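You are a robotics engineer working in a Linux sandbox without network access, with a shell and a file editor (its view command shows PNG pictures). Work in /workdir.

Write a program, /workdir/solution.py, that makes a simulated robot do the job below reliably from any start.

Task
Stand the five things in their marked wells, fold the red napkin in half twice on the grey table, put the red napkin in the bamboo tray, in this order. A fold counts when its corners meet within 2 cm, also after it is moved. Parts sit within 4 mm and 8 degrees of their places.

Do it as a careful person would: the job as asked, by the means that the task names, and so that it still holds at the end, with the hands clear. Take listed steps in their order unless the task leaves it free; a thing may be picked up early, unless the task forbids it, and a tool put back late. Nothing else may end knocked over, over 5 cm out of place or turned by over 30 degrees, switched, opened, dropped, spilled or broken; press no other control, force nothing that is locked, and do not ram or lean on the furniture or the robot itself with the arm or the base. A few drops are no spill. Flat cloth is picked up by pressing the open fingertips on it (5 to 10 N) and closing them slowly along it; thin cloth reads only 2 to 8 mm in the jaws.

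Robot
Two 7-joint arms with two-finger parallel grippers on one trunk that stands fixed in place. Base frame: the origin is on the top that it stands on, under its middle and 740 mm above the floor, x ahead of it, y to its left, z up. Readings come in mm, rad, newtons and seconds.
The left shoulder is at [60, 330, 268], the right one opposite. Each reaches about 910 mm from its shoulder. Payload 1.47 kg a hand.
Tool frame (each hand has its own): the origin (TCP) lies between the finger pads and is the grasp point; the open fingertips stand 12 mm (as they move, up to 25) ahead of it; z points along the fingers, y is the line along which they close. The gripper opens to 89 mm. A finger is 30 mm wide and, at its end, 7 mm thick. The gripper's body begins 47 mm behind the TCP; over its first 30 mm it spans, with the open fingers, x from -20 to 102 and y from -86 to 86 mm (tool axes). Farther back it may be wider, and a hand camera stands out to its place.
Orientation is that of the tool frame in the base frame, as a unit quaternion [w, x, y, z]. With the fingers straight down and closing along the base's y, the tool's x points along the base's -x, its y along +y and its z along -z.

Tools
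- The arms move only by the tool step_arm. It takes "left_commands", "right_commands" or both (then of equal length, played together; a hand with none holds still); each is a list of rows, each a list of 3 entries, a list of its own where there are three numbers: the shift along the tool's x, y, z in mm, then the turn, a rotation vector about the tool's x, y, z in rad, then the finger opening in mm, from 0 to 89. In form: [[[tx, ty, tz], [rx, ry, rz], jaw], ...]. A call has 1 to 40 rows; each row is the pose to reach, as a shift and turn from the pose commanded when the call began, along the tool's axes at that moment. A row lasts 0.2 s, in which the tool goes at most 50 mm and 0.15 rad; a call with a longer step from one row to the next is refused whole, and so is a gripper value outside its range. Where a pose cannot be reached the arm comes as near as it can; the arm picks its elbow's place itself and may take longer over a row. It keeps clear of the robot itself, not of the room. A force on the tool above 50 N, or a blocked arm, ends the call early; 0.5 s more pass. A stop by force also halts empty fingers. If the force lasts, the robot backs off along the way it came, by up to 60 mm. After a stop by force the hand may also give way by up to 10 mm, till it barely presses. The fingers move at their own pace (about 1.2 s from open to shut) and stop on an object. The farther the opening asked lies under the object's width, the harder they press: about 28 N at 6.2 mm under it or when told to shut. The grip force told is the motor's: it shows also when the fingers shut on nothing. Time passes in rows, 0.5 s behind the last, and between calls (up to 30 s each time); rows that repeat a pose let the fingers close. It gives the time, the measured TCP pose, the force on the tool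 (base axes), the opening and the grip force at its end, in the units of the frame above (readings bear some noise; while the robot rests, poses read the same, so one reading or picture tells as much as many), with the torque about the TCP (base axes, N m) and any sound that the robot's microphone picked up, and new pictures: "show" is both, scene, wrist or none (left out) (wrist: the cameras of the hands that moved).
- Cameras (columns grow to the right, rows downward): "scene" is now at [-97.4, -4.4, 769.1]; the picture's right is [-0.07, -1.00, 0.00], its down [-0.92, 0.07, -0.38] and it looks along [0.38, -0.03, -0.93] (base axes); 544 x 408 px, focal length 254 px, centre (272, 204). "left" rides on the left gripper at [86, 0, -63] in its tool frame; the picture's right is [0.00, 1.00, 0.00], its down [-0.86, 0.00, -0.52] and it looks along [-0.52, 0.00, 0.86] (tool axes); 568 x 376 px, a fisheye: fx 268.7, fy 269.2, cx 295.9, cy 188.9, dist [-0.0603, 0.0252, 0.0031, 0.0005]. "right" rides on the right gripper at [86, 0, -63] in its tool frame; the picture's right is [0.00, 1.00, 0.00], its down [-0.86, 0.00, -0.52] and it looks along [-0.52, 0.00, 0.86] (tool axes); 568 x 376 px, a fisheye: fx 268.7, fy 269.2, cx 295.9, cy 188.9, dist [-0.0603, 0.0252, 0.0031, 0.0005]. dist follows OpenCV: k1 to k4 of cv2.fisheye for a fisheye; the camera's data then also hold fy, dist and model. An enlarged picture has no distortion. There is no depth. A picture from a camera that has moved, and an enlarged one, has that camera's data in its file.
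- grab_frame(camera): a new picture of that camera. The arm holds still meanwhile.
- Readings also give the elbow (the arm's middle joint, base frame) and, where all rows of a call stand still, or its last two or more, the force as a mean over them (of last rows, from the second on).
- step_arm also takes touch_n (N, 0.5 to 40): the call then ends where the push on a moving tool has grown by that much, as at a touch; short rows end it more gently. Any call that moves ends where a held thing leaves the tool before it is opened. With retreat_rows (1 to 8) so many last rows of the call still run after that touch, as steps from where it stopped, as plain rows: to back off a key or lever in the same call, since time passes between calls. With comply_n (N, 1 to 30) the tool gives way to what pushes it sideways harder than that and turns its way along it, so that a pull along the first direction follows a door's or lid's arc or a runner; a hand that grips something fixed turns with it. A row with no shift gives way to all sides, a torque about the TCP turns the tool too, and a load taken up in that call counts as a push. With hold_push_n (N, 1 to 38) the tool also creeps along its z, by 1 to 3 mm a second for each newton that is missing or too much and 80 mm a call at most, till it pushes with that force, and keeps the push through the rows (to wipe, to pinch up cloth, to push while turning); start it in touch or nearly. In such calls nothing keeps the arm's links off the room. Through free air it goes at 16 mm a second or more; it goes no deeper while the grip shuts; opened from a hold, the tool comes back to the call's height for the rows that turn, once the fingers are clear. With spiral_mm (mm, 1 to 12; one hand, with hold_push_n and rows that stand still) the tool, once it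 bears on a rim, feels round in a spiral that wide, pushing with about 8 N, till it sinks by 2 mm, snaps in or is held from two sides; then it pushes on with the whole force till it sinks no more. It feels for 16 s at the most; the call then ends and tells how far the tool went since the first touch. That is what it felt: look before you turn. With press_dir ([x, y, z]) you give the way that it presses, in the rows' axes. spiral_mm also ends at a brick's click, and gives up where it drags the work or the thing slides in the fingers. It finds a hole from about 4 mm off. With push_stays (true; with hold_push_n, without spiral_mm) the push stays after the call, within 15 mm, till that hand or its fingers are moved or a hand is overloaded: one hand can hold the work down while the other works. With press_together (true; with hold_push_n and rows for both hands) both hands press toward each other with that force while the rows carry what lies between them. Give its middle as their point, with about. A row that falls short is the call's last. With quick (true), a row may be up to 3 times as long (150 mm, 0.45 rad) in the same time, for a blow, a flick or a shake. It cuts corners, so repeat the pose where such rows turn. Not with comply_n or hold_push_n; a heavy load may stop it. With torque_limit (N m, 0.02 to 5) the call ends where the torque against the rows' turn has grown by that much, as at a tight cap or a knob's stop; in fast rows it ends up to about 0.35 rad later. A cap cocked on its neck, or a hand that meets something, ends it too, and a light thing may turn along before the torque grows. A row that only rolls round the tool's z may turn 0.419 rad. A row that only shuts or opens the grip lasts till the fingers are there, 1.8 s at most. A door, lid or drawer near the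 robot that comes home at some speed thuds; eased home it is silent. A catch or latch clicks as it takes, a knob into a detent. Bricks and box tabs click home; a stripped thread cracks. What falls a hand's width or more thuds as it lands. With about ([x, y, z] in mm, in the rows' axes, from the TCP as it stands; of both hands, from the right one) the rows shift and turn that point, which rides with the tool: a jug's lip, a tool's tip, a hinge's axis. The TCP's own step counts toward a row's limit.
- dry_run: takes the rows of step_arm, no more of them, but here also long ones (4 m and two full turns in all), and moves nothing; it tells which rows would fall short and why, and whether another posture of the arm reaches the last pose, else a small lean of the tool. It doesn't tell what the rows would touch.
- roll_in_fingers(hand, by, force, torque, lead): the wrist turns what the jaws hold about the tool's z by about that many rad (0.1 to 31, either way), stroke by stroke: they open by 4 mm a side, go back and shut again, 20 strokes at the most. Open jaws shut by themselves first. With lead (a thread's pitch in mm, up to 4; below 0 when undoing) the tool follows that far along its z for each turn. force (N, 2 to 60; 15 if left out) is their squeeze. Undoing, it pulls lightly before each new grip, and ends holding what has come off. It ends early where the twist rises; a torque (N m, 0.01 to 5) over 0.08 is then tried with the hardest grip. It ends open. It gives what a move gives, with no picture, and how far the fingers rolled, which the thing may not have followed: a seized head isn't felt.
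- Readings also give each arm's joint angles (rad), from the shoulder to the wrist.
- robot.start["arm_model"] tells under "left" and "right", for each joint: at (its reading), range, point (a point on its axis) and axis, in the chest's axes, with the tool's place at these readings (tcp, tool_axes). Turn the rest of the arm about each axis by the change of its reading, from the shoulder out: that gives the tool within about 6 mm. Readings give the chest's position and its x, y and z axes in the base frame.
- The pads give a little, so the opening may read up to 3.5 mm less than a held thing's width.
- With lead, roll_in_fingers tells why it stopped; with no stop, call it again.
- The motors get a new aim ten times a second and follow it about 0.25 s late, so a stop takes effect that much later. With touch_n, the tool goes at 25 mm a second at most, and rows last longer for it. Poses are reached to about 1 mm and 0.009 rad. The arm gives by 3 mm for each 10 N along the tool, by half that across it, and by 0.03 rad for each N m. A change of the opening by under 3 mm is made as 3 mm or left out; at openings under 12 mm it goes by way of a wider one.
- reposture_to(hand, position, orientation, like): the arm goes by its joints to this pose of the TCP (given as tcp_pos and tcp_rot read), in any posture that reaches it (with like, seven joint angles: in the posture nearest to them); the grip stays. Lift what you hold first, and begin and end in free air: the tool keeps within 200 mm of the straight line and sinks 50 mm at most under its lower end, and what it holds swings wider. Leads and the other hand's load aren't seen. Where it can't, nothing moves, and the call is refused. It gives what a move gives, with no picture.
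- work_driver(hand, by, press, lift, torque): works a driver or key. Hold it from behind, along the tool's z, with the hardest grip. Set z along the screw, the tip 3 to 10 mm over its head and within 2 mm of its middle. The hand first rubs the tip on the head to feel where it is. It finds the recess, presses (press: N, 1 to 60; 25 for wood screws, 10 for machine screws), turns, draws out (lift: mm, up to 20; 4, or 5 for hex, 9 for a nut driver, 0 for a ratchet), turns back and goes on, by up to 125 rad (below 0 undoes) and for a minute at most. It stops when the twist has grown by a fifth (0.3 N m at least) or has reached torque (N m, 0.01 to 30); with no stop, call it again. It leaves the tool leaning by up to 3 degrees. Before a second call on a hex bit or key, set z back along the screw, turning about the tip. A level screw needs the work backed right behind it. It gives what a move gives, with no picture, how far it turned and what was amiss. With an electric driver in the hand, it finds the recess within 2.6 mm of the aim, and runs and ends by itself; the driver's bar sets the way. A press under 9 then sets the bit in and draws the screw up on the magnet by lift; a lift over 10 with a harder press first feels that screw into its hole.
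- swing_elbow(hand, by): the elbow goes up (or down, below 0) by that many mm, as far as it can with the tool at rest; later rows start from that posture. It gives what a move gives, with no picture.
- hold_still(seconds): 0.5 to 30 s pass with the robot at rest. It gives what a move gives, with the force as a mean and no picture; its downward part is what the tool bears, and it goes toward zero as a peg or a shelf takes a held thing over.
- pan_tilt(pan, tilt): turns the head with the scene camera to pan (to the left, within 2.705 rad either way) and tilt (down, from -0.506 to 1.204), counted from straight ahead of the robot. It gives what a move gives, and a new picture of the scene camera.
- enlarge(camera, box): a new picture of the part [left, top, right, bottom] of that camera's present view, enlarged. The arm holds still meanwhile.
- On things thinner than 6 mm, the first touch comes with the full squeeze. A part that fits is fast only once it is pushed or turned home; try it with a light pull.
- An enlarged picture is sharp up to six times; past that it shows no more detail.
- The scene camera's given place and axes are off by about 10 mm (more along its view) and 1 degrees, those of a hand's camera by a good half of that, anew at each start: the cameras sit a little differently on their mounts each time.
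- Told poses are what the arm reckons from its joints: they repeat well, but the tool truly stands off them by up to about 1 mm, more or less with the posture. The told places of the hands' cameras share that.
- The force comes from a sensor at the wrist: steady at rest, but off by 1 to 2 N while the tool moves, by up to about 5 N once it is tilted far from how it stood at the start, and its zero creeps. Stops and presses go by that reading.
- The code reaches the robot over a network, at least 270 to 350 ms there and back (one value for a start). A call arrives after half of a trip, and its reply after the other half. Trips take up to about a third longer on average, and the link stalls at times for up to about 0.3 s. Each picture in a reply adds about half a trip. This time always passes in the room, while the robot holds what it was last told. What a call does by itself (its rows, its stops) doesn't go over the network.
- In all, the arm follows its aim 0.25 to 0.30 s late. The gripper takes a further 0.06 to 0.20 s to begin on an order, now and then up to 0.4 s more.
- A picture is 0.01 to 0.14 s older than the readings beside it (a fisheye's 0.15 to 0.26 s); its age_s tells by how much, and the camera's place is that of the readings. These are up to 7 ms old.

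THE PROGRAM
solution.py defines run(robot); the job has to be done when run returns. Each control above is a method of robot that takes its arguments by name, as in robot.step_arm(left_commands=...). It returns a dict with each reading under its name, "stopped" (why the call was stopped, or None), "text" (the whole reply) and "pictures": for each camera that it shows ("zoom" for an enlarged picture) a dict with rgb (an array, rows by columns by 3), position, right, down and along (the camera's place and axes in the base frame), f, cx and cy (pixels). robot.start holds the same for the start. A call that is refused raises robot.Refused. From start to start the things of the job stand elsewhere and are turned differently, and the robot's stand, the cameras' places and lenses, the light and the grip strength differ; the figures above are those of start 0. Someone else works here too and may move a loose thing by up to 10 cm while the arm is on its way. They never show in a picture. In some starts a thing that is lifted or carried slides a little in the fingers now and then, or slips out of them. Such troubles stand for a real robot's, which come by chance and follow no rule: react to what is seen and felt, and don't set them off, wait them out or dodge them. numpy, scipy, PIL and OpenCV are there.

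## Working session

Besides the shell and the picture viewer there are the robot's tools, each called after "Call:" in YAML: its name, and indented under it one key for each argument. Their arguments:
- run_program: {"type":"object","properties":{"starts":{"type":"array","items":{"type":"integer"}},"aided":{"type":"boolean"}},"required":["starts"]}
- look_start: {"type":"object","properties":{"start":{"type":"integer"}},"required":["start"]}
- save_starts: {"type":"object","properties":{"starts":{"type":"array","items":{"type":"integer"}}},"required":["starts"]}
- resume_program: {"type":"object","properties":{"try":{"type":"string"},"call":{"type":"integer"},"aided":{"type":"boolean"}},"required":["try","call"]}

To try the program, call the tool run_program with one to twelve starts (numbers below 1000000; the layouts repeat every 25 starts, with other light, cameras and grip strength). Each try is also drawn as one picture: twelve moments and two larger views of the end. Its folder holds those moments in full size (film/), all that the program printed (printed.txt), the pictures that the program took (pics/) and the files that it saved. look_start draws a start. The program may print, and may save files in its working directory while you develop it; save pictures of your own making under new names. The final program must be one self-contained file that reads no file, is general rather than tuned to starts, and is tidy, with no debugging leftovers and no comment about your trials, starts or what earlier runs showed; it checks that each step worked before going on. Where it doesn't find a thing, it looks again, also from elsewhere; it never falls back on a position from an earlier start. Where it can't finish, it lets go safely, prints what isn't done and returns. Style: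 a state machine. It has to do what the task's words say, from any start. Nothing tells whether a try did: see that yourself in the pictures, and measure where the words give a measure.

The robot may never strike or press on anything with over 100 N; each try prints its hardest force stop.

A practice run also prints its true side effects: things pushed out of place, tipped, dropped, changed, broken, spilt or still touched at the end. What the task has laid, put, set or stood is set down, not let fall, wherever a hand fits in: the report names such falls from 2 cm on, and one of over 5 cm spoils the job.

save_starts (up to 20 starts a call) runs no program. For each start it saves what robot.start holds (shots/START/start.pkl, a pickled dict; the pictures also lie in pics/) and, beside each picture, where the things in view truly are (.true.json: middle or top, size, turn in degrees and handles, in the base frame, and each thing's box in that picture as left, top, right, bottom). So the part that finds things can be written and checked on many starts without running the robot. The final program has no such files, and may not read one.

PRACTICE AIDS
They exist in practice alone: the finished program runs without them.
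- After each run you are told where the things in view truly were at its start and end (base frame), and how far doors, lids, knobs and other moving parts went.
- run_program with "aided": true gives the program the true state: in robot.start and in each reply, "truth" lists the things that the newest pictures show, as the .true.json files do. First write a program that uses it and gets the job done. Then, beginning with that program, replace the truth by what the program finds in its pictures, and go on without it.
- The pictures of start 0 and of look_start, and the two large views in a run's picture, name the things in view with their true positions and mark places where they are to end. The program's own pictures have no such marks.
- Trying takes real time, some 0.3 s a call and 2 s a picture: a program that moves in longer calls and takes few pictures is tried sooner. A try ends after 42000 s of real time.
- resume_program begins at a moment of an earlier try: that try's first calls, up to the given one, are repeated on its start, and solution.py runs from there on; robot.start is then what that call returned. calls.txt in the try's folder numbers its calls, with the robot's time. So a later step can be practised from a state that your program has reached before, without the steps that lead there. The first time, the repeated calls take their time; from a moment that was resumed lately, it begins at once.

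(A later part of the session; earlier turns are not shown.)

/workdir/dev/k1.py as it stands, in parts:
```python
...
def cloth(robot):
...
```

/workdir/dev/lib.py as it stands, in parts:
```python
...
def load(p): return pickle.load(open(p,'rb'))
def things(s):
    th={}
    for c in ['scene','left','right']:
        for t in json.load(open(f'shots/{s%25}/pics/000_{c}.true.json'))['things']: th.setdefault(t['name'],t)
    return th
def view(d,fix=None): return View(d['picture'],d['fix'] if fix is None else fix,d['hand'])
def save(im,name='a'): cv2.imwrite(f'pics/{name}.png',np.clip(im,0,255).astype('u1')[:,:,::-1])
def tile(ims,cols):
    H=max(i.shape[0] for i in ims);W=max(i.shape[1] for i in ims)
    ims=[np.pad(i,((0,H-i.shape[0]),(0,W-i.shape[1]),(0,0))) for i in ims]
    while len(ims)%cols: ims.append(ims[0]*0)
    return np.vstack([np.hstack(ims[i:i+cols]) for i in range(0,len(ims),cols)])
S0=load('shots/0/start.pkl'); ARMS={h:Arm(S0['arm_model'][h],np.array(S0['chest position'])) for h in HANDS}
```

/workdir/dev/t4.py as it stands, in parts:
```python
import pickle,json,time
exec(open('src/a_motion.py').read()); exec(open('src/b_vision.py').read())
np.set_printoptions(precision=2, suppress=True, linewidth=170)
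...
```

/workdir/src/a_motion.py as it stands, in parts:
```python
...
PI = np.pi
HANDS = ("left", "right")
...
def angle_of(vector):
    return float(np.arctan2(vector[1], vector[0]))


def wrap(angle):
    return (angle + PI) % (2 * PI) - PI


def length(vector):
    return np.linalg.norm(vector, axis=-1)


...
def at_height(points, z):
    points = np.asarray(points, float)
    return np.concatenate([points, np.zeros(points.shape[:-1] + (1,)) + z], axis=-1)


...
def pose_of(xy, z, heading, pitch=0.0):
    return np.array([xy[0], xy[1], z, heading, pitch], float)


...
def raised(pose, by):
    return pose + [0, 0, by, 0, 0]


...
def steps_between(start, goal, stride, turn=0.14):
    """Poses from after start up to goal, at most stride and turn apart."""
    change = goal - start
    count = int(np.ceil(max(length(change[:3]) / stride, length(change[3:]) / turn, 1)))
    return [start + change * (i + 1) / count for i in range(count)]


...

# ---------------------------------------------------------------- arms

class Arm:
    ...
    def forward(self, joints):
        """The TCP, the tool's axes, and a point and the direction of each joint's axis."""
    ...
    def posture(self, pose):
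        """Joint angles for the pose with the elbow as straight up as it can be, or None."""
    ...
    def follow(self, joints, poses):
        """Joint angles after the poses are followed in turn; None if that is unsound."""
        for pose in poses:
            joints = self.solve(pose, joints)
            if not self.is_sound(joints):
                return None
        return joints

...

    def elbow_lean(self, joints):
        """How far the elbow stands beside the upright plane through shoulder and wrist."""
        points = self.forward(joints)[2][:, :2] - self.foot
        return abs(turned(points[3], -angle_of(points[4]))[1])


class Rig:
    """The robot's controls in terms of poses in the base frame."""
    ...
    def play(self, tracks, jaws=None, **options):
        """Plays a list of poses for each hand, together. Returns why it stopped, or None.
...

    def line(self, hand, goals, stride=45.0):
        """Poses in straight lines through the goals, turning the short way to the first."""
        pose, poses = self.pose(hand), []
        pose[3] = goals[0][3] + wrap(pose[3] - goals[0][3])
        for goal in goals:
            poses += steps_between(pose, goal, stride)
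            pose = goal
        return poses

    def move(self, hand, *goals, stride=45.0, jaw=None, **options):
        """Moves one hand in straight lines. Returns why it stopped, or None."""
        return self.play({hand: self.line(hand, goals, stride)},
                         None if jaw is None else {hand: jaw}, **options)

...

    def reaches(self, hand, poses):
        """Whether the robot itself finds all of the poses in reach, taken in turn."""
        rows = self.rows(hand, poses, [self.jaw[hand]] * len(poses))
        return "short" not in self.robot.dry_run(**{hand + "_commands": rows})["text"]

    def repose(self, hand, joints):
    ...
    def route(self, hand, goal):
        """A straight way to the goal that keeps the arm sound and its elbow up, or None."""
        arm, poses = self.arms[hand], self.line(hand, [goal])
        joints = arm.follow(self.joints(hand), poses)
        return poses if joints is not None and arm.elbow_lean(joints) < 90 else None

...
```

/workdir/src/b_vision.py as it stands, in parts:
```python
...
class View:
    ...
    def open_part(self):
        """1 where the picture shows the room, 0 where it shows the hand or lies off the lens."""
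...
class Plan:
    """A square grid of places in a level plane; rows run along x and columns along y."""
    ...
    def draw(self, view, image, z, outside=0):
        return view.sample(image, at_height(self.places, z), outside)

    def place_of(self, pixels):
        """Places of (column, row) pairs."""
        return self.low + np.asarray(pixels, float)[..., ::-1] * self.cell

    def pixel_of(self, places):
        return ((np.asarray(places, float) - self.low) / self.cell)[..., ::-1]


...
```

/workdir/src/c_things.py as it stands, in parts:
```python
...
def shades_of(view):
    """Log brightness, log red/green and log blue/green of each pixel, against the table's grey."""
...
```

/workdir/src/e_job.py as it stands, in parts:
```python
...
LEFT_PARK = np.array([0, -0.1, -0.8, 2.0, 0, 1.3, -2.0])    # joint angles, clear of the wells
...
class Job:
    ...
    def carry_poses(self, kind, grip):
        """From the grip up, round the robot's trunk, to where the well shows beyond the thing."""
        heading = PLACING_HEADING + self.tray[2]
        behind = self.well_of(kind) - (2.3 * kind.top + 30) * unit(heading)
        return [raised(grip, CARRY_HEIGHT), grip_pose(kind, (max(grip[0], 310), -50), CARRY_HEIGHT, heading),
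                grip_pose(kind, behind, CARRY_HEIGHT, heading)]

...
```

```bash
cd /workdir && cat src/c_things.py src/e_job.py
```

```text
# ---------------------------------------------------------------- the five things

@dataclass(frozen=True)
class Kind:
    """A thing's shape, its look and where it is gripped."""
    name: str
    label: str      # of its well
    radius: float   # where it is gripped
    height: float
    top: float      # radius of its top
    shade: tuple    # its side against the table: log brightness, log red/green, log blue/green
    grip: float     # height of the TCP on it
    reach: float    # how far the TCP stands short of its axis

    @property
    def opening(self):
        return 2 * self.radius + 18


KINDS = (Kind("toothpick case", "PICKS", 12, 72, 12.3, (-0.75, -0.18, 0.16), 66, 13),
         Kind("water cup", "WATER", 28.5, 72, 29.2, (-0.5, 0.0, 0.0), 74, 11),
         Kind("oil cruet", "OIL", 17, 76, 12.4, (-0.75, -0.13, -0.38), 54, 13),
         Kind("pepper shaker", "PEPPER", 15, 63, 14.2, (-1.05, 0.0, 0.0), 58, 14),
         Kind("salt shaker", "SALT", 15, 63, 14.2, (-0.1, 0.04, -0.07), 58, 14))
GRIP_PITCH = 0.8
PLACING_HEADING = 2.07  # from the tray's x axis; leaves the fingers room among the wells
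CARRY_HEIGHT = 95.0     # of a carried thing's foot
LEAST_SCORE = 0.15


def shades_of(view):
    """Log brightness, log red/green and log blue/green of each pixel, against the table's grey."""
    red, green, blue = np.moveaxis(np.log(blurred(view.rgb, 0.7) + 5), -1, 0)
    shades = np.stack([(red + green + blue) / 3, red - green, blue - green], -1)
    table = Plan((120, -420), (480, 80), 8.0)
    seen = table.draw(view, view.open_part(), 0) > 0.99
    return shades - np.median(table.draw(view, shades, 0)[seen], axis=0)


def ring_evidence(image, seen, radius):
    """For each cell of a plan, how fully edges run round it at that many cells."""
    along_x, along_y = np.gradient(blurred(image, 0.7), axis=(0, 1))
    xx, yy, xy = [(a * b).sum(-1) for a, b in ((along_x,) * 2, (along_y,) * 2, (along_x, along_y))]
    weight = seen / (xx + yy + 0.05 ** 2)
    offsets = Plan((-int(radius) - 3,) * 2, (int(radius) + 4,) * 2, 1.0).places
    band = np.exp(-0.5 * ((length(offsets) - radius) / 0.7) ** 2)
    twice = 2 * np.arctan2(offsets[..., 1], offsets[..., 0])
    return (cv2.filter2D((xx - yy) * weight, -1, band * np.cos(twice))
            + cv2.filter2D(2 * xy * weight, -1, band * np.sin(twice))) / band.sum()


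def standing_scores(views, kinds, plan, floor=0.0):
    """How well each kind's top edge and side shade fit at each place of the plan."""
    scores = {kind: np.full(plan.places.shape[:2], 0.3 * np.log(0.1)) for kind in kinds}
    counts = {kind: np.full(plan.places.shape[:2], 0.3) for kind in kinds}
    for view in views:
        shades, mask = shades_of(view), view.open_part()
        sides = [plan.draw(view, shades, floor + z) for z in (22, 30, 38)]
        for kind in kinds:
            top = floor + kind.height
            seen = cv2.erode(plan.draw(view, mask, top), np.ones((5, 5)))
            edge = ring_evidence(plan.draw(view, shades, top), seen, kind.top / plan.cell)
            match = np.mean([1 / (1 + (((side - kind.shade) / (0.4, 0.13, 0.15)) ** 2).sum(-1))
                             for side in sides], axis=0)
            fit = blurred(edge * (0.2 + 0.8 * match), 0.6)
            scores[kind] += seen * np.log(np.maximum(fit, 0.02))
            counts[kind] += seen
    return {kind: np.exp(scores[kind] / counts[kind]) for kind in kinds}


def find_things(views, kinds, plan, free):
    """Places of those of the kinds that stand on the plan's free cells, no two in one spot."""
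    choices = []
    for kind, score in standing_scores(views, kinds, plan).items():
        score *= free
        peaks = [(LEAST_SCORE, kind, None)]
        while len(peaks) < 4 and score.max() > LEAST_SCORE:
            place = plan.places.reshape(-1, 2)[score.argmax()]
            peaks.append((score.max(), kind, place))
            score[length(plan.places - place) < 22] = 0
        choices.append(peaks)

    def worth(choice):
        standing = [(kind, place) for _, kind, place in choice if place is not None]
        apart = all(length(p - q) > a.radius + b.radius - 4 for (a, p), (b, q) in combinations(standing, 2))
        return apart * sum(score for score, _, _ in choice)

    return {kind: place for _, kind, place in max(product(*choices), key=worth) if place is not None}


def trace_top(view, kind, place, floor, reach, mask=None):
    """The middle of a thing's top, if its round edge shows within reach of the place."""
    shades = blurred(np.log(view.rgb + 10), 0.6) * 60
    middle, radius, share = trace_circle(view, shades, place, floor + kind.height, kind.top, reach,
                                         mask=mask)
    print('   top', kind.label, middle - place, round(radius, 2), round(share, 2))
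    return middle if share > 0.55 and abs(radius / kind.top - 1) < 0.17 else None


def grip_pose(kind, place, floor, heading):
    """The hand's pose that grips a thing whose foot is at that place and height."""
    return pose_of(place - kind.reach * unit(heading), floor + kind.grip, heading, GRIP_PITCH)


def clearance(pose, opening, others):
    """The least room between the hand and the other things, given as (kind, place, floor)."""
    points = hand_points(opening) @ axes_of(pose).T + pose[:3]
    room = [np.hypot(np.maximum(length(points[:, :2] - place) - kind.radius, 0),
                     np.maximum(points[:, 2] - floor - kind.height, 0)).min()
            for kind, place, floor in others]
    return min(room, default=np.inf)


# ---------------------------------------------------------------- the job

LEFT_PARK = np.array([0, -0.1, -0.8, 2.0, 0, 1.3, -2.0])    # joint angles, clear of the wells
WELL_VIEWS = (((-50, -20), 130, -0.3, 0.0), ((-90, -60), 140, 1.7, 0.6), ((-10, -40), 170, 2.97, 0.54))
OVERVIEWS = np.array([[510, -330, 250, 2.85, 0.92], [440, -540, 260, 2.05, 0.92],
                      [450, -100, 260, -2.1, 0.92]])


class Job:
    """The state machine: each state is a method that returns the next one."""

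    def __init__(self, robot):
        self.rig = Rig(robot)
        self.tries = Counter()
        self.tray = None        # x, y, turn
        self.wells = {}         # label: number of the well
        self.waiting = list(KINDS)
        self.places = {}        # kind: where it stands on the table

    def run(self):
        state = self.locate_tray
        while state:
            print('STATE', state.__name__, self.rig.reading['clock'])
            self.rig.tag = state.__name__
            state = state()

    # ---- the tray

    def locate_tray(self):
        self.tray = find_tray(self.rig.foreseen("scene"))
        self.rig.repose("left", LEFT_PARK)
        return self.measure_wells

    def measure_wells(self):
        """Sees the wells from three sides, which also tells how the hand's camera sits."""
        rig, sightings = self.rig, []
        for offset, z, heading, pitch in WELL_VIEWS:
            rig.travel("right", pose_of(on_tray(self.tray, offset), z, heading + self.tray[2], pitch), 89)
            wells = on_tray(self.tray, WELLS)
            reach = 12 if sightings else 45
            around = corners_of(wells.min(0) - reach - 25, wells.max(0) + reach + 25)
            view = rig.look("right", at_height(around, WELL_TOP))
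            found = find_wells(view, self.tray, range(5), reach)
            if len(found) < 3:
                raise Trouble("the wells do not show")
            sightings.append((view, list(found), view.project(at_height(list(found.values()), WELL_TOP))))
            self.tray, rig.fix["right"], miss = calibrate(sightings, self.tray)
            print(list(found), self.tray, rig.fix['right'][:3], rig.fix['right'][3:] * 57.3, miss)
            if miss > 3:
                raise Trouble("the wells do not lie in their row")
        self.wells = read_labels(view, self.tray)
        return self.survey

    def well_of(self, kind):
        return on_tray(self.tray, WELLS[self.wells[kind.label]])

    # ---- the five things

    def survey(self):
        """Finds the things that still stand on the table."""
        views, plan = [], Plan((40, -560), (540, 100), 2.0)
        free = ((length(plan.places) > 120) & (beyond_tray(self.tray, plan.places) > 5)
                & (length(plan.places - self.rig.arms["right"].foot) > 75))
        for pose in OVERVIEWS:
            self.rig.travel("right", pose, 89)
            views.append(self.rig.look("right"))
            if len(views) > 1:
                self.places = find_things(views, self.waiting, plan, free)
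                print({k.label: p for k, p in self.places.items()})
                if len(self.places) == len(self.waiting):
                    return self.pick
        raise Trouble("a thing does not show")

    def ways_to_grip(self, kind):
        """Grips by which the thing can be taken to its well, the best first: (hold, heading)."""
        arm, place = self.rig.arms["right"], self.places[kind]
        others = [(other, at, 0.0) for other, at in self.places.items() if other is not kind]
        rated = []
        for slant, shy in product(np.radians(np.arange(-176, 177, 8)), (0, 4)):
            hold, heading = replace(kind, reach=kind.reach + shy), angle_of(place - arm.foot) + slant
            grip = grip_pose(hold, place, 0.0, heading)
            room = clearance(grip, kind.opening, others)
            if room > 3 and arm.foot_room(grip, kind.opening) > FOOT_ROOM:
                rated.append((min(room, 20) - 3 * abs(slant - 1.6) - 3 * shy, hold, heading, grip))
        for _, hold, heading, grip in sorted(rated, key=lambda way: -way[0]):
            stops = [self.hover_pose(grip), grip, *self.carry_poses(hold, grip)]
            joints = arm.posture(stops[0])
            poses = [pose for a, b in zip(stops, stops[1:]) for pose in steps_between(a, b, 60, 0.3)]
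            if joints is not None and arm.follow(joints, poses) is not None:
                print('  heading', np.degrees(heading), 'rating', _, hold.reach)
                yield hold, heading

    @staticmethod
    def hover_pose(grip):
        return raised(shifted(grip, -25 * unit(grip[3])), 68)

    def carry_poses(self, kind, grip):
        """From the grip up, round the robot's trunk, to where the well shows beyond the thing."""
        heading = PLACING_HEADING + self.tray[2]
        behind = self.well_of(kind) - (2.3 * kind.top + 30) * unit(heading)
        return [raised(grip, CARRY_HEIGHT), grip_pose(kind, (max(grip[0], 310), -50), CARRY_HEIGHT, heading),
                grip_pose(kind, behind, CARRY_HEIGHT, heading)]

    def pick(self):
        rig, kind = self.rig, self.waiting[0]
        for hold, heading in islice(self.ways_to_grip(kind), 12):
            grip = grip_pose(hold, self.places[kind], 0.0, heading)
            try:
                rig.travel("right", self.hover_pose(grip), kind.opening)
            except Trouble:
                continue
            if rig.reaches("right", [raised(grip, 40), grip, *self.carry_poses(hold, grip)[:2]]):
                break
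        else:
            raise Trouble(f"there is no way to grip the {kind.name}")
        place = trace_top(rig.look("right"), kind, self.places[kind], 0.0, 9.0)
        if place is None:
            return self.survey
        print('   true', kind.label, (rig.robot.true(kind.name) or {}).get('centre'), place)
        grip = grip_pose(hold, place, 0.0, heading)
        rig.move("right", raised(grip, 60), grip, stride=22)
        rig.set_jaw("right", 2 * kind.radius - 8)
        if abs(rig.gap("right") - 2 * kind.radius + 1) > 4.5:
            raise Trouble(f"the {kind.name} is not in the fingers")
        self.held, self.grip = hold, grip
        self.upright = rig.measured("right")[1].T @ UP
        return self.carry

    def carry(self):
        if self.rig.move("right", *self.carry_poses(self.held, self.grip), stride=35):
            self.rig.look("right"), self.rig.look("scene")
            raise Trouble("the carry was stopped")
        return self.place

    def place(self):
        rig, kind = self.rig, self.held
        number, pose = self.wells[kind.label], rig.pose("right")
        held = pose[:2] + kind.reach * unit(pose[3])
        around = np.vstack([at_height(held + ring(8) * (kind.top + 10), CARRY_HEIGHT + kind.height),
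                            at_height(self.well_of(kind) + ring(8) * (kind.top + 20), WELL_TOP)])
        view = rig.look("right", around)
        well = find_wells(view, self.tray, [number], 6).get(number)
        held = trace_top(view, kind, held, CARRY_HEIGHT, 6.0, np.ones(view.rgb.shape[:2], np.float32))
        print('   well', well, self.well_of(kind), 'held', held, (rig.robot.true(kind.name) or {}).get('centre'), (rig.robot.true(kind.name) or {}).get('tilt'))
        place, axes = rig.measured("right")
        foot = axes.T @ (at_height(held, CARRY_HEIGHT + kind.height) - place) - kind.height * self.upright
        def foot_now():
            place, axes = rig.measured("right")
            return place + axes @ foot
        print('   foot', foot_now(), 'lag', place - pose[:3])
        above = shifted(pose, well - foot_now()[:2])
        low = raised(above, WELL_TOP + 8 - CARRY_HEIGHT)
        seat = raised(above, TRAY_FLOOR - CARRY_HEIGHT)
        rig.move("right", above, low, stride=25)
        def ft(): 
            rig.reading = rig.robot.hold_still(seconds=0.5)
            return np.r_[rig.force("right"), 1000 * np.array(rig.reading["right_ft_torque"])]
        base = ft(); print('   off', foot_now()[:2] - well, foot_now()[2])
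        for k in (0, 1):
            d = 2.3 * unit(number * 1.3 + k * 2.5)
            rig.move("right", shifted(low, d)); base = ft(); off = foot_now()[:2] - well
            rig.move("right", raised(shifted(low, d), -14), stride=2, touch_n=3)
            w = ft() - base
            lever = foot_now() - rig.measured("right")[0]
            t = w[3:] - np.cross(lever, w[:3])
            print('   poke', d, off, 'z', foot_now()[2].round(1), w, 'contact', np.array([-t[1], t[0]]) / w[2])
            rig.move("right", shifted(low, d))
        rig.move("right", low); ft(); print('   off', foot_now()[:2] - well)
        rig.move("right", raised(seat, -4), stride=2.5, touch_n=3)
        print('   short', rig.measured("right")[0][2] - seat[2], foot_now()[:2] - well)
        rig.set_jaw("right", 2 * kind.radius + 12)
        rig.move("right", raised(above, 0), stride=25)
        self.waiting.pop(0)
        return self.survey if self.waiting else None


def run(robot):
    Job(robot).run()
```

```bash
cd /workdir && cat dev/log.py dev/whole.py dev/k1.py dev/lib.py dev/show.sh dev/mont.py
```

```text
import sys, pickle, time, traceback
np.set_printoptions(precision=2, suppress=True, linewidth=170)
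class Logged:
    """dev wrapper: logs calls"""
    def __init__(s, robot):
        s.r = robot; s.start = robot.start; s.Refused = robot.Refused; s.n = 0; s.f = open('calls.log', 'w'); s.truth = robot.start.get('truth'); s.t0=time.time()
    def __getattr__(s, name):
        def call(**kw):
            r = getattr(s.r, name)(**kw); s.n += 1
            if r.get('truth'): s.truth = r['truth']
            o = {k: (len(v) if k.endswith('commands') else v) for k, v in kw.items() if k not in ('like', 'orientation')}
            line = f"{s.n} {name} {o} real {time.time()-s.t0:.0f}"
            if 'right_tcp_pos' in r:
                hs = [h for h in HANDS if h + '_commands' in kw or kw.get('hand') == h]
                line += f" t={r['clock']} " + ' '.join(f"|{h[0]} {r[h+'_tcp_pos']} F{r[h+'_force']} gap {r[h+'_finger_gap']} gf {r[h+'_grip_force']}" for h in hs) + f" {r['stopped']}"
            keys = ('clock','left_','right_','chest','head','left joints','right joints','left elbow','right elbow')
            if name not in ('enlarge','grab_frame'):
                for l in r['text'].split('\n'):
                    if l and not l.startswith(keys) and 'every row is in reach' not in l: line += '\n      > ' + l[:330]
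            print(line, file=s.f, flush=True)
            return r
        return call
    def true(s, name):
        for t in s.truth or []:
            if t['name'] == name: return t
def keep(name, obj):
    pickle.dump(obj, open(name + '.pkl', 'wb'))
VIEWS = []
_look = Rig.look
def look_logged(self, camera, around=None):
    v = _look(self, camera, around)
    VIEWS.append(dict(picture=v.picture, hand=v.hand, fix=self.fix[camera].copy(), camera=camera, truth=self.robot.truth, n=self.robot.n, tag=getattr(self, 'tag', '')))
    return v
Rig.look = look_logged
def dev_run(main):
    def run(robot):
        sys.stdout = open('log.txt', 'w', buffering=1)
        try: main(Logged(robot))
        except Exception: traceback.print_exc(file=sys.stdout)
        keep('views', VIEWS)
    return run
run = dev_run(run)
def nap(robot, rig):
    robot.grab_frame(camera='scene'); t = robot.true('red napkin')
    print('   NAP', t['own_corners'], 'open', t['lies_open'], 'top', t['top_z'], t['centre'])
    return np.array(t['own_corners'])
def pinch(rig, spots, jaw=40, push=7):
    """spots: hand -> pose (xy, heading)"""
    rig.play({h: rig.line(h, [pose_of(p[:2], 75, p[3]), pose_of(p[:2], 34, p[3])], 30) for h, p in spots.items()}, {h: jaw for h in spots})
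    for h, p in spots.items():
        rig.move(h, pose_of(p[:2], 14, p[3]), stride=3, touch_n=4)
        z = rig.measured(h)[0][2]
        js = [jaw] * 2 + list(np.linspace(jaw, 0, 12)) + [0] * 2
        rig.play({h: [rig.pose(h)] * len(js)}, {h: js}, hold_push_n=push)
        print('   pinch', h, 'touch z', z, rig.measured(h)[0], 'gap', rig.gap(h))
def both(rig, goals, stride=30, **kw):
    tracks = {h: [] for h in goals}
    now = {h: rig.pose(h) for h in goals}
    for h in goals: now[h][3] = goals[h][0][3] + wrap(now[h][3] - goals[h][0][3])
    for i in range(len(next(iter(goals.values())))):
        n = max(len(steps_between(now[h], goals[h][i], stride)) for h in goals)
        for h in goals:
            tracks[h] += [now[h] + (goals[h][i] - now[h]) * (k + 1) / n for k in range(n)]; now[h] = goals[h][i]
    s = rig.play(tracks, **kw)
    print('   both', s, [(rig.force(h), rig.gap(h)) for h in goals]); return s
def cloth(robot):
    rig = Rig(robot)
    rig.travel('right', pose_of((420, -200), 230, 2.3, .6), 40)
    c = nap(robot, rig); rig.look('right')
    ty = robot.true('taste tray')['top'][1] if robot.true('taste tray') else 270
    mid = np.array(robot.true('red napkin')['centre'][:2])
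    def inside(p): return p[:2] + 27 * (mid - p[:2]) / length(mid - p[:2])
    L, R = inside(c[2]), inside(c[3])
    rig.travel('right', pose_of(R, 130, 0.0)); rig.travel('left', pose_of(L, 150, PI / 2 - 0.3), 40)
    hl, hr = PI / 2 - 0.3, 0.0
    print(rig.joints('left'), rig.joints('right'))
    pinch(rig, {'left': pose_of(L, 0, hl), 'right': pose_of(R, 0, hr)})
    y0 = ty - 129 - 40
    HL, HR = PI / 2, PI / 2
    xl, xr = 205, 455
    both(rig, {'left': [pose_of(L, 70, hl), pose_of((xl + 20, y0 - 40), 200, HL), pose_of((xl, y0 - 20), 370, HL)],
               'right': [pose_of(R, 70, hr), pose_of((xr - 20, y0 - 60), 200, HR), pose_of((xr, y0 - 20), 370, HR)]})
    nap(robot, rig); robot.enlarge(camera='scene', box=[130, 0, 430, 225])
    both(rig, {h: [pose_of((x, y0), 325, PI / 2), pose_of((x, y0 - 50), 250, PI / 2), pose_of((x, y0 - 290), 60, PI / 2), pose_of((x, y0 - 330), 33, PI / 2)] for h, x in (('left', xl), ('right', xr))})
    nap(robot, rig)
    both(rig, {h: [rig.pose(h)] for h in HANDS}, jaws={h: 30 for h in HANDS})
    both(rig, {h: [raised(rig.pose(h), 100)] for h in HANDS})
    rig.travel('left', pose_of((330, 330), 250, 0.)); rig.travel('right', pose_of((420, -200), 250, 2.3, .6), 89)
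    nap(robot, rig); rig.look('right')
_things = run
def main(robot):
    (cloth if robot.start['clock'] > 5 else _things)(robot)
run = dev_run(main)
import pickle,json,time,glob,sys
for f in sorted(glob.glob('src/*.py')): exec(open(f).read())
np.set_printoptions(precision=2, suppress=True, linewidth=170)
def load(p): return pickle.load(open(p,'rb'))
def things(s):
    th={}
    for c in ['scene','left','right']:
        for t in json.load(open(f'shots/{s%25}/pics/000_{c}.true.json'))['things']: th.setdefault(t['name'],t)
    return th
def view(d,fix=None): return View(d['picture'],d['fix'] if fix is None else fix,d['hand'])
def save(im,name='a'): cv2.imwrite(f'pics/{name}.png',np.clip(im,0,255).astype('u1')[:,:,::-1])
def tile(ims,cols):
    H=max(i.shape[0] for i in ims);W=max(i.shape[1] for i in ims)
    ims=[np.pad(i,((0,H-i.shape[0]),(0,W-i.shape[1]),(0,0))) for i in ims]
    while len(ims)%cols: ims.append(ims[0]*0)
    return np.vstack([np.hstack(ims[i:i+cols]) for i in range(0,len(ims),cols)])
S0=load('shots/0/start.pkl'); ARMS={h:Arm(S0['arm_model'][h],np.array(S0['chest position'])) for h in HANDS}
#!/bin/bash
# show.sh RUN [grep pattern to drop]
for d in runs/$1_start*; do echo "== $d"; grep -v "^STATE\|^{\|^  File\|^    [a-z~ ]${2:+\\|$2}" $d/log.txt | cut -c1-${W:-150}; done
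import sys,cv2,numpy as np,glob,os
# usage: mont.py rundir cols name...
d=sys.argv[1]; cols=int(sys.argv[2]); names=sys.argv[3:]
fs=[]
for n in names: fs+=sorted(glob.glob(f'{d}/{n}.png') or glob.glob(f'{d}/pics/{n}.png'))
W=min(568,1800//cols); H=int(W*0.75)
t=[]
for f in fs:
    im=cv2.imread(f); k=min(W/im.shape[1],H/im.shape[0]); im=cv2.resize(im,None,fx=k,fy=k,interpolation=cv2.INTER_AREA)
    o=np.zeros((H,W,3),np.uint8); o[:im.shape[0],:im.shape[1]]=im[:H,:W]; cv2.putText(o,os.path.basename(f)[:-4],(3,14),0,0.5,(0,255,0),1); t.append(o)
while len(t)%cols: t.append(np.zeros((H,W,3),np.uint8))
cv2.imwrite('/workdir/pics/m.png',np.vstack([np.hstack(t[i:i+cols]) for i in range(0,len(t),cols)]))
```

```bash
cd /workdir && ls runs | tr '\n' ' ' && cat runs/017_start5/log.txt | cut -c1-220 && python3 - <<'E'
exec(open('dev/lib.py').read())
ims=[]
for s in (0,2,5,20,22,23):
    V=load(f'runs/011_start{s}/views.pkl')
    for d in V:
        if d['tag']=='n':
            ims.append(cv2.resize(np.asarray(d['picture']['rgb']),(568,420))); break
save(tile(ims,3))
for s in range(25):
    t=things(s).get('red napkin'); print(s,t and {k:t[k] for k in t if k not in('name','box')})
    if s>3: break
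E
```

```text
002_start1 004_start0 005_start0 006_start10 006_start15 006_start3 006_start7 007_start3 008_start7 009_start0 009_start1 009_start3 010_start15 011_start0 011_start11 011_start12 011_start14 011_start19 011_start2 011_start20 011_start22 011_start23 011_start24 011_start5 011_start8 012_start0 012_start14 012_start22 012_start5 013_start0 014_start0 014_start14 014_start22 014_start23 014_start5 014_start8 015_start0 015_start22 016_start5 017_start5    NAP [[216.0, -39.0, 1.0], [161.0, 62.0, 30.0], [245.0, 92.0, 1.0], [302.0, -74.0, 1.0]] open 0.28 top 53.0 [240.0, -18.0, 18.0]
[ 0.9  -0.4   0.07  2.67  0.03  0.87  2.2 ] [ 0.85 -0.24  0.04  2.6   0.01  0.79  0.88]
   pinch left touch z 25.6 [245.   63.7  26.1] gap 2.0
   pinch right touch z 25.8 [283.5 -54.5  26. ] gap 2.4
   both None [(array([10.4,  1.6, -1.2]), 4.3), (array([-10.3,  -1.2,   0.5]), 2.8)]
   NAP [[402.0, 60.0, 158.0], [265.0, 80.0, 107.0], [202.0, 162.0, 333.0], [444.0, 170.0, 263.0]] open 0.19 top 370.0 [362.0, 109.0, 271.0]
   both None [(array([11.2,  1.2, -0.3]), 4.8), (array([-11.3,   0.5,   7.6]), 4.1)]
   NAP [[410.0, -100.0, 1.0], [272.0, 14.0, 1.0], [201.0, -153.0, 15.0], [445.0, -109.0, 1.0]] open 0.42 top 37.0 [370.0, -137.0, 7.0]
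   both None [(array([ 0.6, -0.1, -0.1]), 30.0), (array([-0.4,  0.2,  0. ]), 30.0)]
   both None [(array([ 0.5, -0.1, -0.1]), 30.0), (array([-0.3, -0.1,  0.2]), 30.0)]
Traceback (most recent call last):
  File "solution.py", line 884, in run
    try: main(Logged(robot))
         ~~~~^^^^^^^^^^^^^^^
  File "solution.py", line 939, in main
    (cloth if robot.start['clock'] > 5 else _things)(robot)
    ~~~~~~~~~~~~~~~~~~~~~~~~~~~~~~~~~~~~~~~~~~~~~~~~^^^^^^^
  File "solution.py", line 935, in cloth
    rig.travel('left', pose_of((330, 330), 250, 0.)); rig.travel('right', pose_of((420, -200), 250, 2.3, .6), 89)
    ~~~~~~~~~~^^^^^^^^^^^^^^^^^^^^^^^^^^^^^^^^^^^^^^
  File "solution.py", line 298, in travel
    raise Trouble(f"the {hand} hand cannot reach its goal")
<run_path>.Trouble: the left hand cannot reach its goal
0 {'centre': [321.0, -45.0, 18.0], 'corners': [[440.0, 3.0, 11.0], [289.0, 75.0, 1.0], [240.0, -80.0, 1.0], [430.0, -140.0, 3.0]], 'top_z': 53.0, 'own_corners': [[302.0, -93.0, 1.0], [224.0, -34.0, 17.0], [289.0, 75.0, 1.0], [430.0, -140.0, 3.0]], 'lies_open': 0.32}
1 {'centre': [281.0, -71.0, 18.0], 'corners': [[433.0, -99.0, 1.0], [364.0, 47.0, 14.0], [219.0, 52.0, 1.0], [199.0, -142.0, 1.0]], 'top_z': 56.0, 'own_corners': [[257.0, -121.0, 1.0], [161.0, -75.0, 22.0], [219.0, 52.0, 1.0], [417.0, -102.0, 1.0]], 'lies_open': 0.37}
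2 {'centre': [306.0, -74.0, 18.0], 'corners': [[437.0, -86.0, 1.0], [352.0, 41.0, 28.0], [192.0, -49.0, 37.0], [246.0, -153.0, 2.0]], 'top_z': 52.0, 'own_corners': [[309.0, -138.0, 1.0], [192.0, -49.0, 37.0], [224.0, 13.0, 1.0], [421.0, -91.0, 1.0]], 'lies_open': 0.32}
3 {'centre': [308.0, -49.0, 18.0], 'corners': [[428.0, -79.0, 8.0], [373.0, 68.0, 22.0], [226.0, 35.0, 1.0], [240.0, -121.0, 1.0]], 'top_z': 54.0, 'own_corners': [[294.0, -97.0, 1.0], [199.0, -58.0, 10.0], [226.0, 35.0, 1.0], [438.0, -57.0, 1.0]], 'lies_open': 0.32}
4 {'centre': [316.0, -94.0, 19.0], 'corners': [[440.0, -39.0, 1.0], [259.0, 28.0, 12.0], [221.0, -126.0, 17.0], [430.0, -140.0, 3.0]], 'top_z': 55.0, 'own_corners': [[304.0, -132.0, 1.0], [221.0, -126.0, 17.0], [270.0, 28.0, 1.0], [414.0, -113.0, 1.0]], 'lies_open': 0.33}
```

View /workdir/pics/a.png

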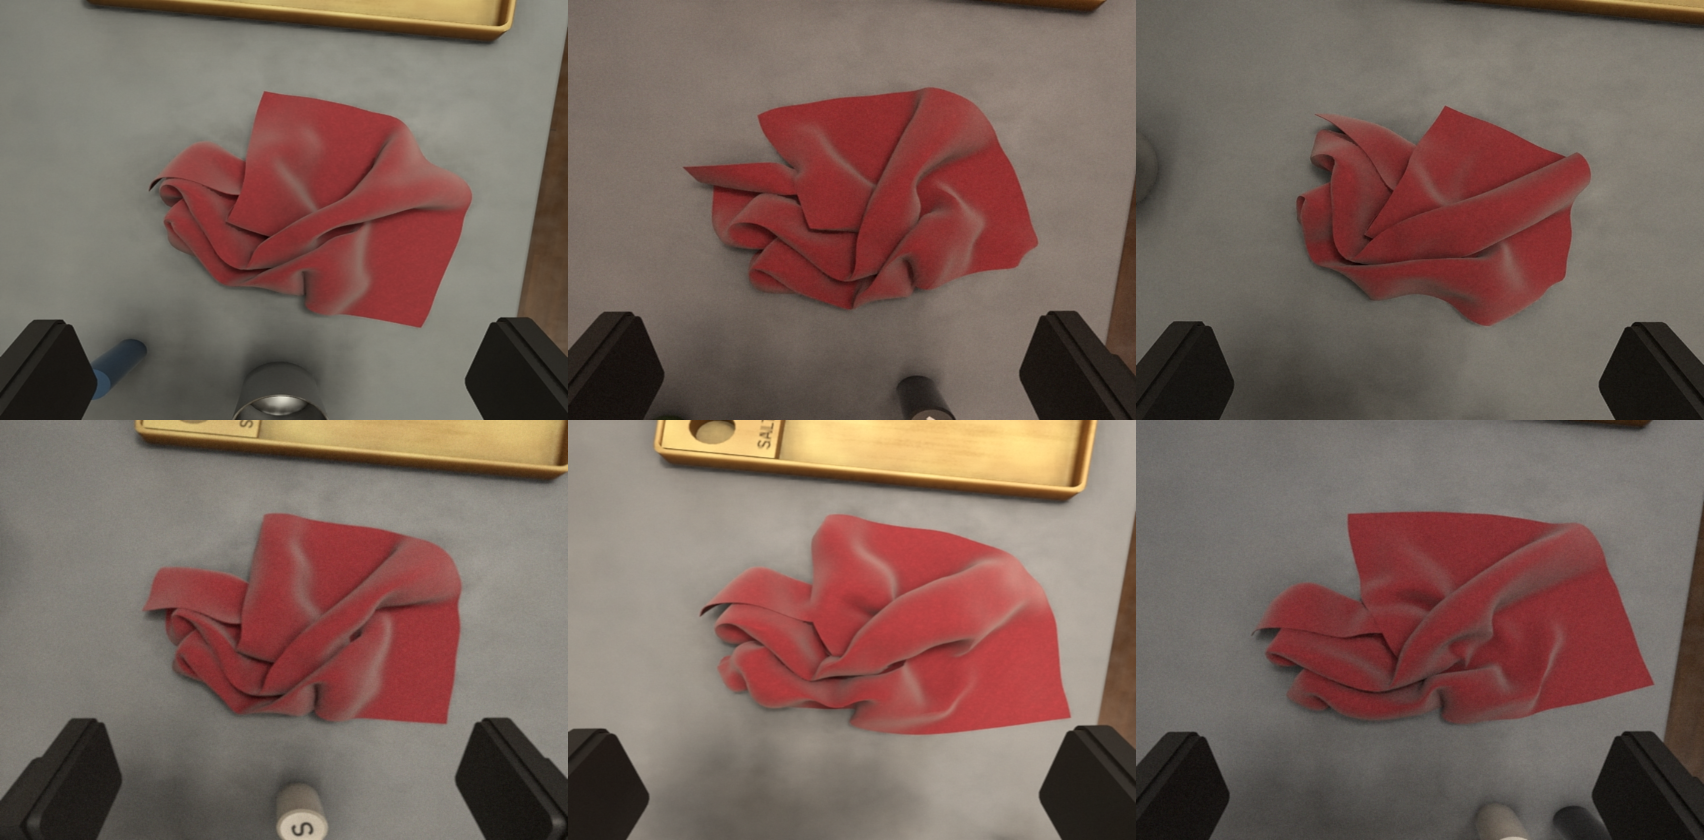

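```bash
cd /workdir && cat > src/d_cloth.py <<'E'


# ---------------------------------------------------------------- the napkin

CLOTH_PLAN = Plan((20, -520), (560, 480), 1.0)
OUTLINE_STEP = 2.0


def redness_of(view):
    """Above zero where a pixel has the napkin's colour; yellow and brown stay below."""
    shades = shades_of(view)
    return shades[..., 1] + np.minimum(shades[..., 2], 0.1)


def evenly(loop, step):
    """A closed line, drawn anew with points about step apart."""
    loop = np.vstack([loop, loop[:1]])
    run = np.r_[0, np.cumsum(length(np.diff(loop, axis=0)))]
    stops = np.linspace(0, run[-1], int(run[-1] / step), endpoint=False)
    return np.stack([np.interp(stops, run, loop[:, k]) for k in (0, 1)], -1)


def area_of(loop):
    """The area within a closed line; below zero if it runs clockwise."""
    return cv2.contourArea(np.asarray(loop, np.float32), True)


def napkin_outline(view, z=1.0):
    """The outline of the largest red patch at that height, anticlockwise, or None."""
    red = CLOTH_PLAN.draw(view, redness_of(view) * view.open_part(), z)
    level = np.clip(0.45 * cv2.dilate(red, np.ones((7, 7))), 0.17, 0.6)
    patch = cv2.morphologyEx((red > level).astype(np.uint8), cv2.MORPH_CLOSE, np.ones((3, 3)))
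    loops = cv2.findContours(patch, cv2.RETR_EXTERNAL, cv2.CHAIN_APPROX_NONE)[0]
    loop = max(loops, key=cv2.contourArea, default=None)
    if loop is None or cv2.contourArea(loop) < 8000:
        return None
    loop = evenly(CLOTH_PLAN.place_of(loop[:, 0]), OUTLINE_STEP)
    return loop if area_of(loop) > 0 else loop[::-1]
E
cat > dev/t7.py <<'E'
exec(open('dev/lib.py').read())
ims=[]
P=Plan((100,-260),(520,160),1.0)
for s in (0,2,5,20,22,23):
    V=load(f'runs/011_start{s}/views.pkl'); fix=load(f'runs/011_start{s}/cal.pkl')[1]
    d=[d for d in V if d['tag']=='n'][0]; v=view(d,fix)
    t=time.time(); o=napkin_outline(v); print(s,time.time()-t,area_of(o),v.place)
    im=np.ascontiguousarray(P.draw(v,v.rgb,1.0))
    cv2.polylines(im,[np.round(P.pixel_of(o)).astype('i4')],True,(0,255,255),1)
    for c in things(s)['red napkin']['own_corners']: cv2.circle(im,tuple(int(k) for k in P.pixel_of(c[:2])),3,(0,255,0),1)
    ims.append(im[::-1,::-1])
save(tile(ims,3))
E
python3 dev/t7.py
```

```text
0 0.12493157386779785 35031.57754183904 [315.38 -64.76 322.79]
2 0.07425594329833984 36008.06449527533 [304.45 -94.08 334.19]
5 0.07366514205932617 30938.175748200676 [230.63 -36.28 327.31]
20 0.05729794502258301 34057.164231071954 [272.93 -53.91 344.41]
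22 0.06900525093078613 41857.979594072676 [311.72 -34.97 313.92]
23 0.0701291561126709 42825.79427441048 [310.29 -47.57 328.51]
```

View /workdir/pics/a.png

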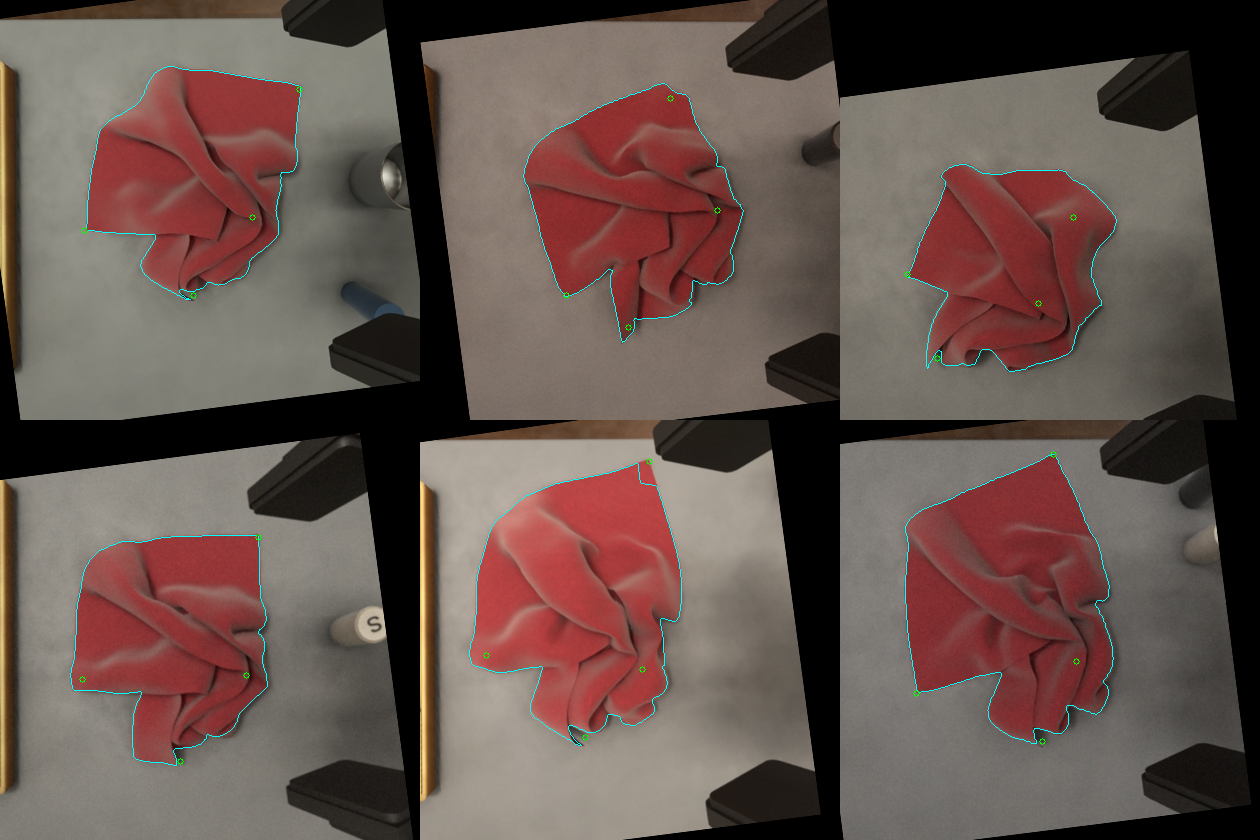

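```bash
cd /workdir && python3 - <<'E'
import re
s=open('src/a_motion.py').read()
s=s.replace('''# ---------------------------------------------------------------- arms
''','''def paced(starts, goals, stride):
    """Straight tracks of equal length that bring each hand through its goals, all in step."""
    tracks = {hand: [starts[hand]] for hand in goals}
    for stage in zip(*goals.values()):
        count = max(len(steps_between(track[-1], goal, stride)) for track, goal in zip(tracks.values(), stage))
        for track, goal in zip(tracks.values(), stage):
            track += list(np.linspace(track[-1], goal, count + 1)[1:])
    return {hand: track[1:] for hand, track in tracks.items()}


# ---------------------------------------------------------------- arms

HAND_BALLS = np.array([[0, 0, 0, 25], [0, 28, -55, 32], [0, -28, -55, 32], [70, 0, -65, 36],
                       [0, 0, -110, 48], [0, 0, -180, 48]])     # middle and radius, in the tool frame

''')
s=s.replace('''    def elbow_lean(self''','''    def balls(self, joints):
        """Balls that fill the arm and its hand, as rows of middle and radius."""
        tcp, tool, points, _ = self.forward(joints)
        links = [np.linspace(points[a], points[b], 6) for a, b in ((1, 3), (3, 5))]
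        column = np.linspace(at_height(self.foot, 0), points[1], 5)
        return np.vstack([np.c_[np.vstack([column, *links]), np.full(17, 48)],
                          np.c_[HAND_BALLS[:, :3] @ tool.T + tcp, HAND_BALLS[:, 3]]])

    def elbow_lean(self''')
s=s.replace('''    def line(self, hand, goals, stride=45.0):
        """Poses in straight lines through the goals, turning the short way to the first."""
        pose, poses = self.pose(hand), []
        pose[3] = goals[0][3] + wrap(pose[3] - goals[0][3])
        for goal in goals:
            poses += steps_between(pose, goal, stride)
            pose = goal
        return poses
''','''    def lines(self, goals, stride=45.0):
        """Tracks in straight lines through each hand's goals, turning the short way to the first."""
        starts = {hand: self.pose(hand) for hand in goals}
        for hand, start in starts.items():
            start[3] = goals[hand][0][3] + wrap(start[3] - goals[hand][0][3])
        return paced(starts, goals, stride)
''')
s=s.replace('''        return self.play({hand: self.line(hand, goals, stride)},
''','''        return self.play(self.lines({hand: goals}, stride),
''')
s=s.replace('''    def reaches(self, hand, poses):
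        """Whether the robot itself finds all of the poses in reach, taken in turn."""
        rows = self.rows(hand, poses, [self.jaw[hand]] * len(poses))
        return "short" not in self.robot.dry_run(**{hand + "_commands": rows})["text"]
''','''    def reaches(self, goals):
        """Whether the robot itself finds each hand's goals in reach, taken in turn."""
        commands = {hand + "_commands": self.rows(hand, poses, [self.jaw[hand]] * len(poses))
                    for hand, poses in goals.items()}
        return "short" not in self.robot.dry_run(**commands)["text"]

    def room_along(self, goals):
        """The least room between the arms while the hands go through their goals.

        It is below zero where an arm cannot follow.
        """
        tracks = paced({hand: poses[0] for hand, poses in goals.items()}, goals, 70)
        joints = {hand: self.arms[hand].posture(poses[0]) for hand, poses in goals.items()}
        room = np.inf
        for stage in zip(*tracks.values()):
            for hand, pose in zip(tracks, stage):
                if joints[hand] is not None:
                    joints[hand] = self.arms[hand].follow(joints[hand], [pose])
                if joints[hand] is None:
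                    return -np.inf
            if len(joints) == 2:
                one, other = (self.arms[hand].balls(joints[hand]) for hand in HANDS)
                room = min(room, (length(one[:, None, :3] - other[:, :3]) - one[:, 3:] - other[:, 3]).min())
            if room < 0:
                break
        return room
''')
s=s.replace("arm, poses = self.arms[hand], self.line(hand, [goal])","arm, poses = self.arms[hand], self.lines({hand: [goal]})[hand]")
open('src/a_motion.py','w').write(s)
s=open('src/e_job.py').read()
s=s.replace('''rig.reaches("right", [raised(grip, 40), grip, *self.carry_poses(hold, grip)[:2]])''','''rig.reaches({"right": [raised(grip, 40), grip, *self.carry_poses(hold, grip)[:2]]})''')
open('src/e_job.py','w').write(s)
E
cat >> src/d_cloth.py <<'E'


def fit_line(points):
    """A point on the best line, its direction from the first point on, and the points' scatter."""
    middle = points.mean(0)
    way = np.linalg.svd(points - middle, full_matrices=False)[2][0]
    way = way * np.sign(way @ (points[-1] - points[0]))
    return middle, way, float(np.std((points - middle) @ [-way[1], way[0]]))


def crossing(one, other):
    """Where two lines meet, each given as a point and a direction."""
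    along = np.linalg.lstsq(np.array([one[1], -other[1]]).T, other[0] - one[0], rcond=None)[0]
    return one[0] + along[0] * one[1]


def distances(points, loop):
    return length(points[:, None] - loop).min(1)


@dataclass
class Tip:
    """A place where the outline juts out. trust is 1 for a flat, square corner of the cloth."""
    place: np.ndarray
    outward: float
    trust: float


def tips_of(outline, second):
    """The outline's tips. The outline from a second view parts from it where the cloth is raised."""
    before, after = outline - np.roll(outline, 10, 0), np.roll(outline, -10, 0) - outline
    bend = wrap(np.arctan2(after[:, 1], after[:, 0]) - np.arctan2(before[:, 1], before[:, 0]))
    tips = []
    while len(tips) < 8 and bend.max() > 0.3:
        best = bend.argmax()
        near = np.roll(outline, 20 - best, 0)[:41]
        bend[np.arange(best - 20, best + 21) % len(bend)] = 0
        arrival, departure = fit_line(near[:17]), fit_line(near[-17:])
        skew = wrap(angle_of(departure[1]) - angle_of(arrival[1])) - PI / 2
        bluntness = distances(crossing(arrival, departure)[None], near)[0]
        parallax = np.percentile(distances(near, second), 80)
        doubts = np.array([skew / 0.3, bluntness / 5, max(arrival[2], departure[2]) / 1.2, parallax / 3])
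        tips.append(Tip(near[20], angle_of(arrival[1] - departure[1]), 1 / (1 + doubts @ doubts / 2)))
        tips[-1].doubts = doubts
    return tips


def square_of(outline):
    """The four corners, anticlockwise, of the four-sided figure that best fits the outline,
    and how far the outline strays from it."""
    box = cv2.boxPoints(cv2.minAreaRect(outline.astype(np.float32))).astype(float)
    corners = box if area_of(box) > 0 else box[::-1]
    for _ in range(2):
        ends = [length(outline - corner).argmin() for corner in corners]
        sides = [np.roll(outline, -a, 0)[:(b - a) % len(outline)] for a, b in zip(ends, np.roll(ends, -1))]
        if min(len(side) for side in sides) < 25:
            return corners, np.inf
        lines = [fit_line(side[3:-3]) for side in sides]
        corners = np.array([crossing(lines[i - 1], lines[i]) for i in range(4)])
    frame = evenly(corners, OUTLINE_STEP)
    return corners, max(distances(outline, frame).max(), distances(frame, outline).max())
E
cat > dev/t8.py <<'E'
exec(open('dev/lib.py').read())
class R: start=S0
rig=Rig(R)
print(ARMS['left'].forward(LEFT_PARK)[0], ARMS['left'].forward(LEFT_PARK)[2].round())
for name,p in (('left',pose_of((400,300),200,0)),('left',pose_of((400,330),200,-1.)),('left',pose_of((400,330),200,3.9)),('right',pose_of((330,-170),300,PI/2,.45)),('right',pose_of((330,-170),280,PI/2,.6)),('right',pose_of((400,-80),300,PI,.54)),('right',pose_of((480,-60),280,PI,.8)),('right',pose_of((430,-60),320,2.8,.6)),('right',pose_of((330,30),320,-PI/2,.6)),('right',pose_of((360,-200),300,1.8,.6)),('right',pose_of((380,50),300,-1.8,.6))):
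    q=ARMS[name].posture(p); print(name,p,q)
for y0 in (66,100):
  for hl in (PI/4,-3*PI/4):
    for hr in (3*PI/4,-PI/4):
        g={h:[pose_of((x,y),z,hd) for y,z in ((y0,360),(y0-50,250),(y0-290,60),(y0-330,30))] for h,x,hd in (('left',195,hl),('right',455,hr))}
        t=time.time(); print(y0,round(hl,2),round(hr,2),rig.room_along(g),time.time()-t)
E
python3 dev/t8.py
```

```text
[363.05 640.23 263.71] [[ 60. 330. 268.]
 [ 60. 330. 268.]
 [ 31. 330. 560.]
 [ 67. 368. 563.]
 [313. 614. 516.]
 [313. 614. 516.]
 [365. 657. 413.]]
left [400. 300. 200.   0.   0.] [ 0.09 -0.41  0.    2.52  0.    1.02  0.09]
left [400. 330. 200.  -1.   0.] [ 0.   -0.41  0.    2.53  0.    1.03 -1.  ]
left [400.  330.  200.    3.9   0. ] [ 0.   -0.41  0.    2.53  0.    1.03 -2.38]
right [ 330.   -170.    300.      1.57    0.45] None
right [ 330.   -170.    280.      1.57    0.6 ] None
right [400.   -80.   300.     3.14   0.54] [ 0.48  0.2   0.    1.58  0.25  1.83 -2.65]
right [480.   -60.   280.     3.14   0.8 ] [ 0.4   0.85  0.    0.72  0.38  2.29 -2.6 ]
right [430.  -60.  320.    2.8   0.6] [ 0.4   0.27  0.    1.47  0.41  1.84 -2.37]
right [330.    30.   320.    -1.57   0.6 ] [ 1.09  0.36  0.    1.33 -0.29  1.98  2.62]
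right [ 360.  -200.   300.     1.8    0.6] [-0.   -0.49  0.    2.38  0.59  1.44 -1.94]
right [380.   50.  300.   -1.8   0.6] [ 0.99  0.63  0.    0.97 -0.23  2.1   2.73]
66 0.79 2.36 54.44274365363418 0.016427040100097656
66 0.79 -0.79 54.44274365363418 0.015903234481811523
66 -2.36 2.36 7.5379664536200295 0.015959501266479492
66 -2.36 -0.79 7.5379664536200295 0.015726804733276367
100 0.79 2.36 72.13836782958819 0.01570272445678711
100 0.79 -0.79 72.13836782958819 0.015900611877441406
100 -2.36 2.36 19.20653848755248 0.01586174964904785
100 -2.36 -0.79 19.20653848755248 0.01892542839050293
```

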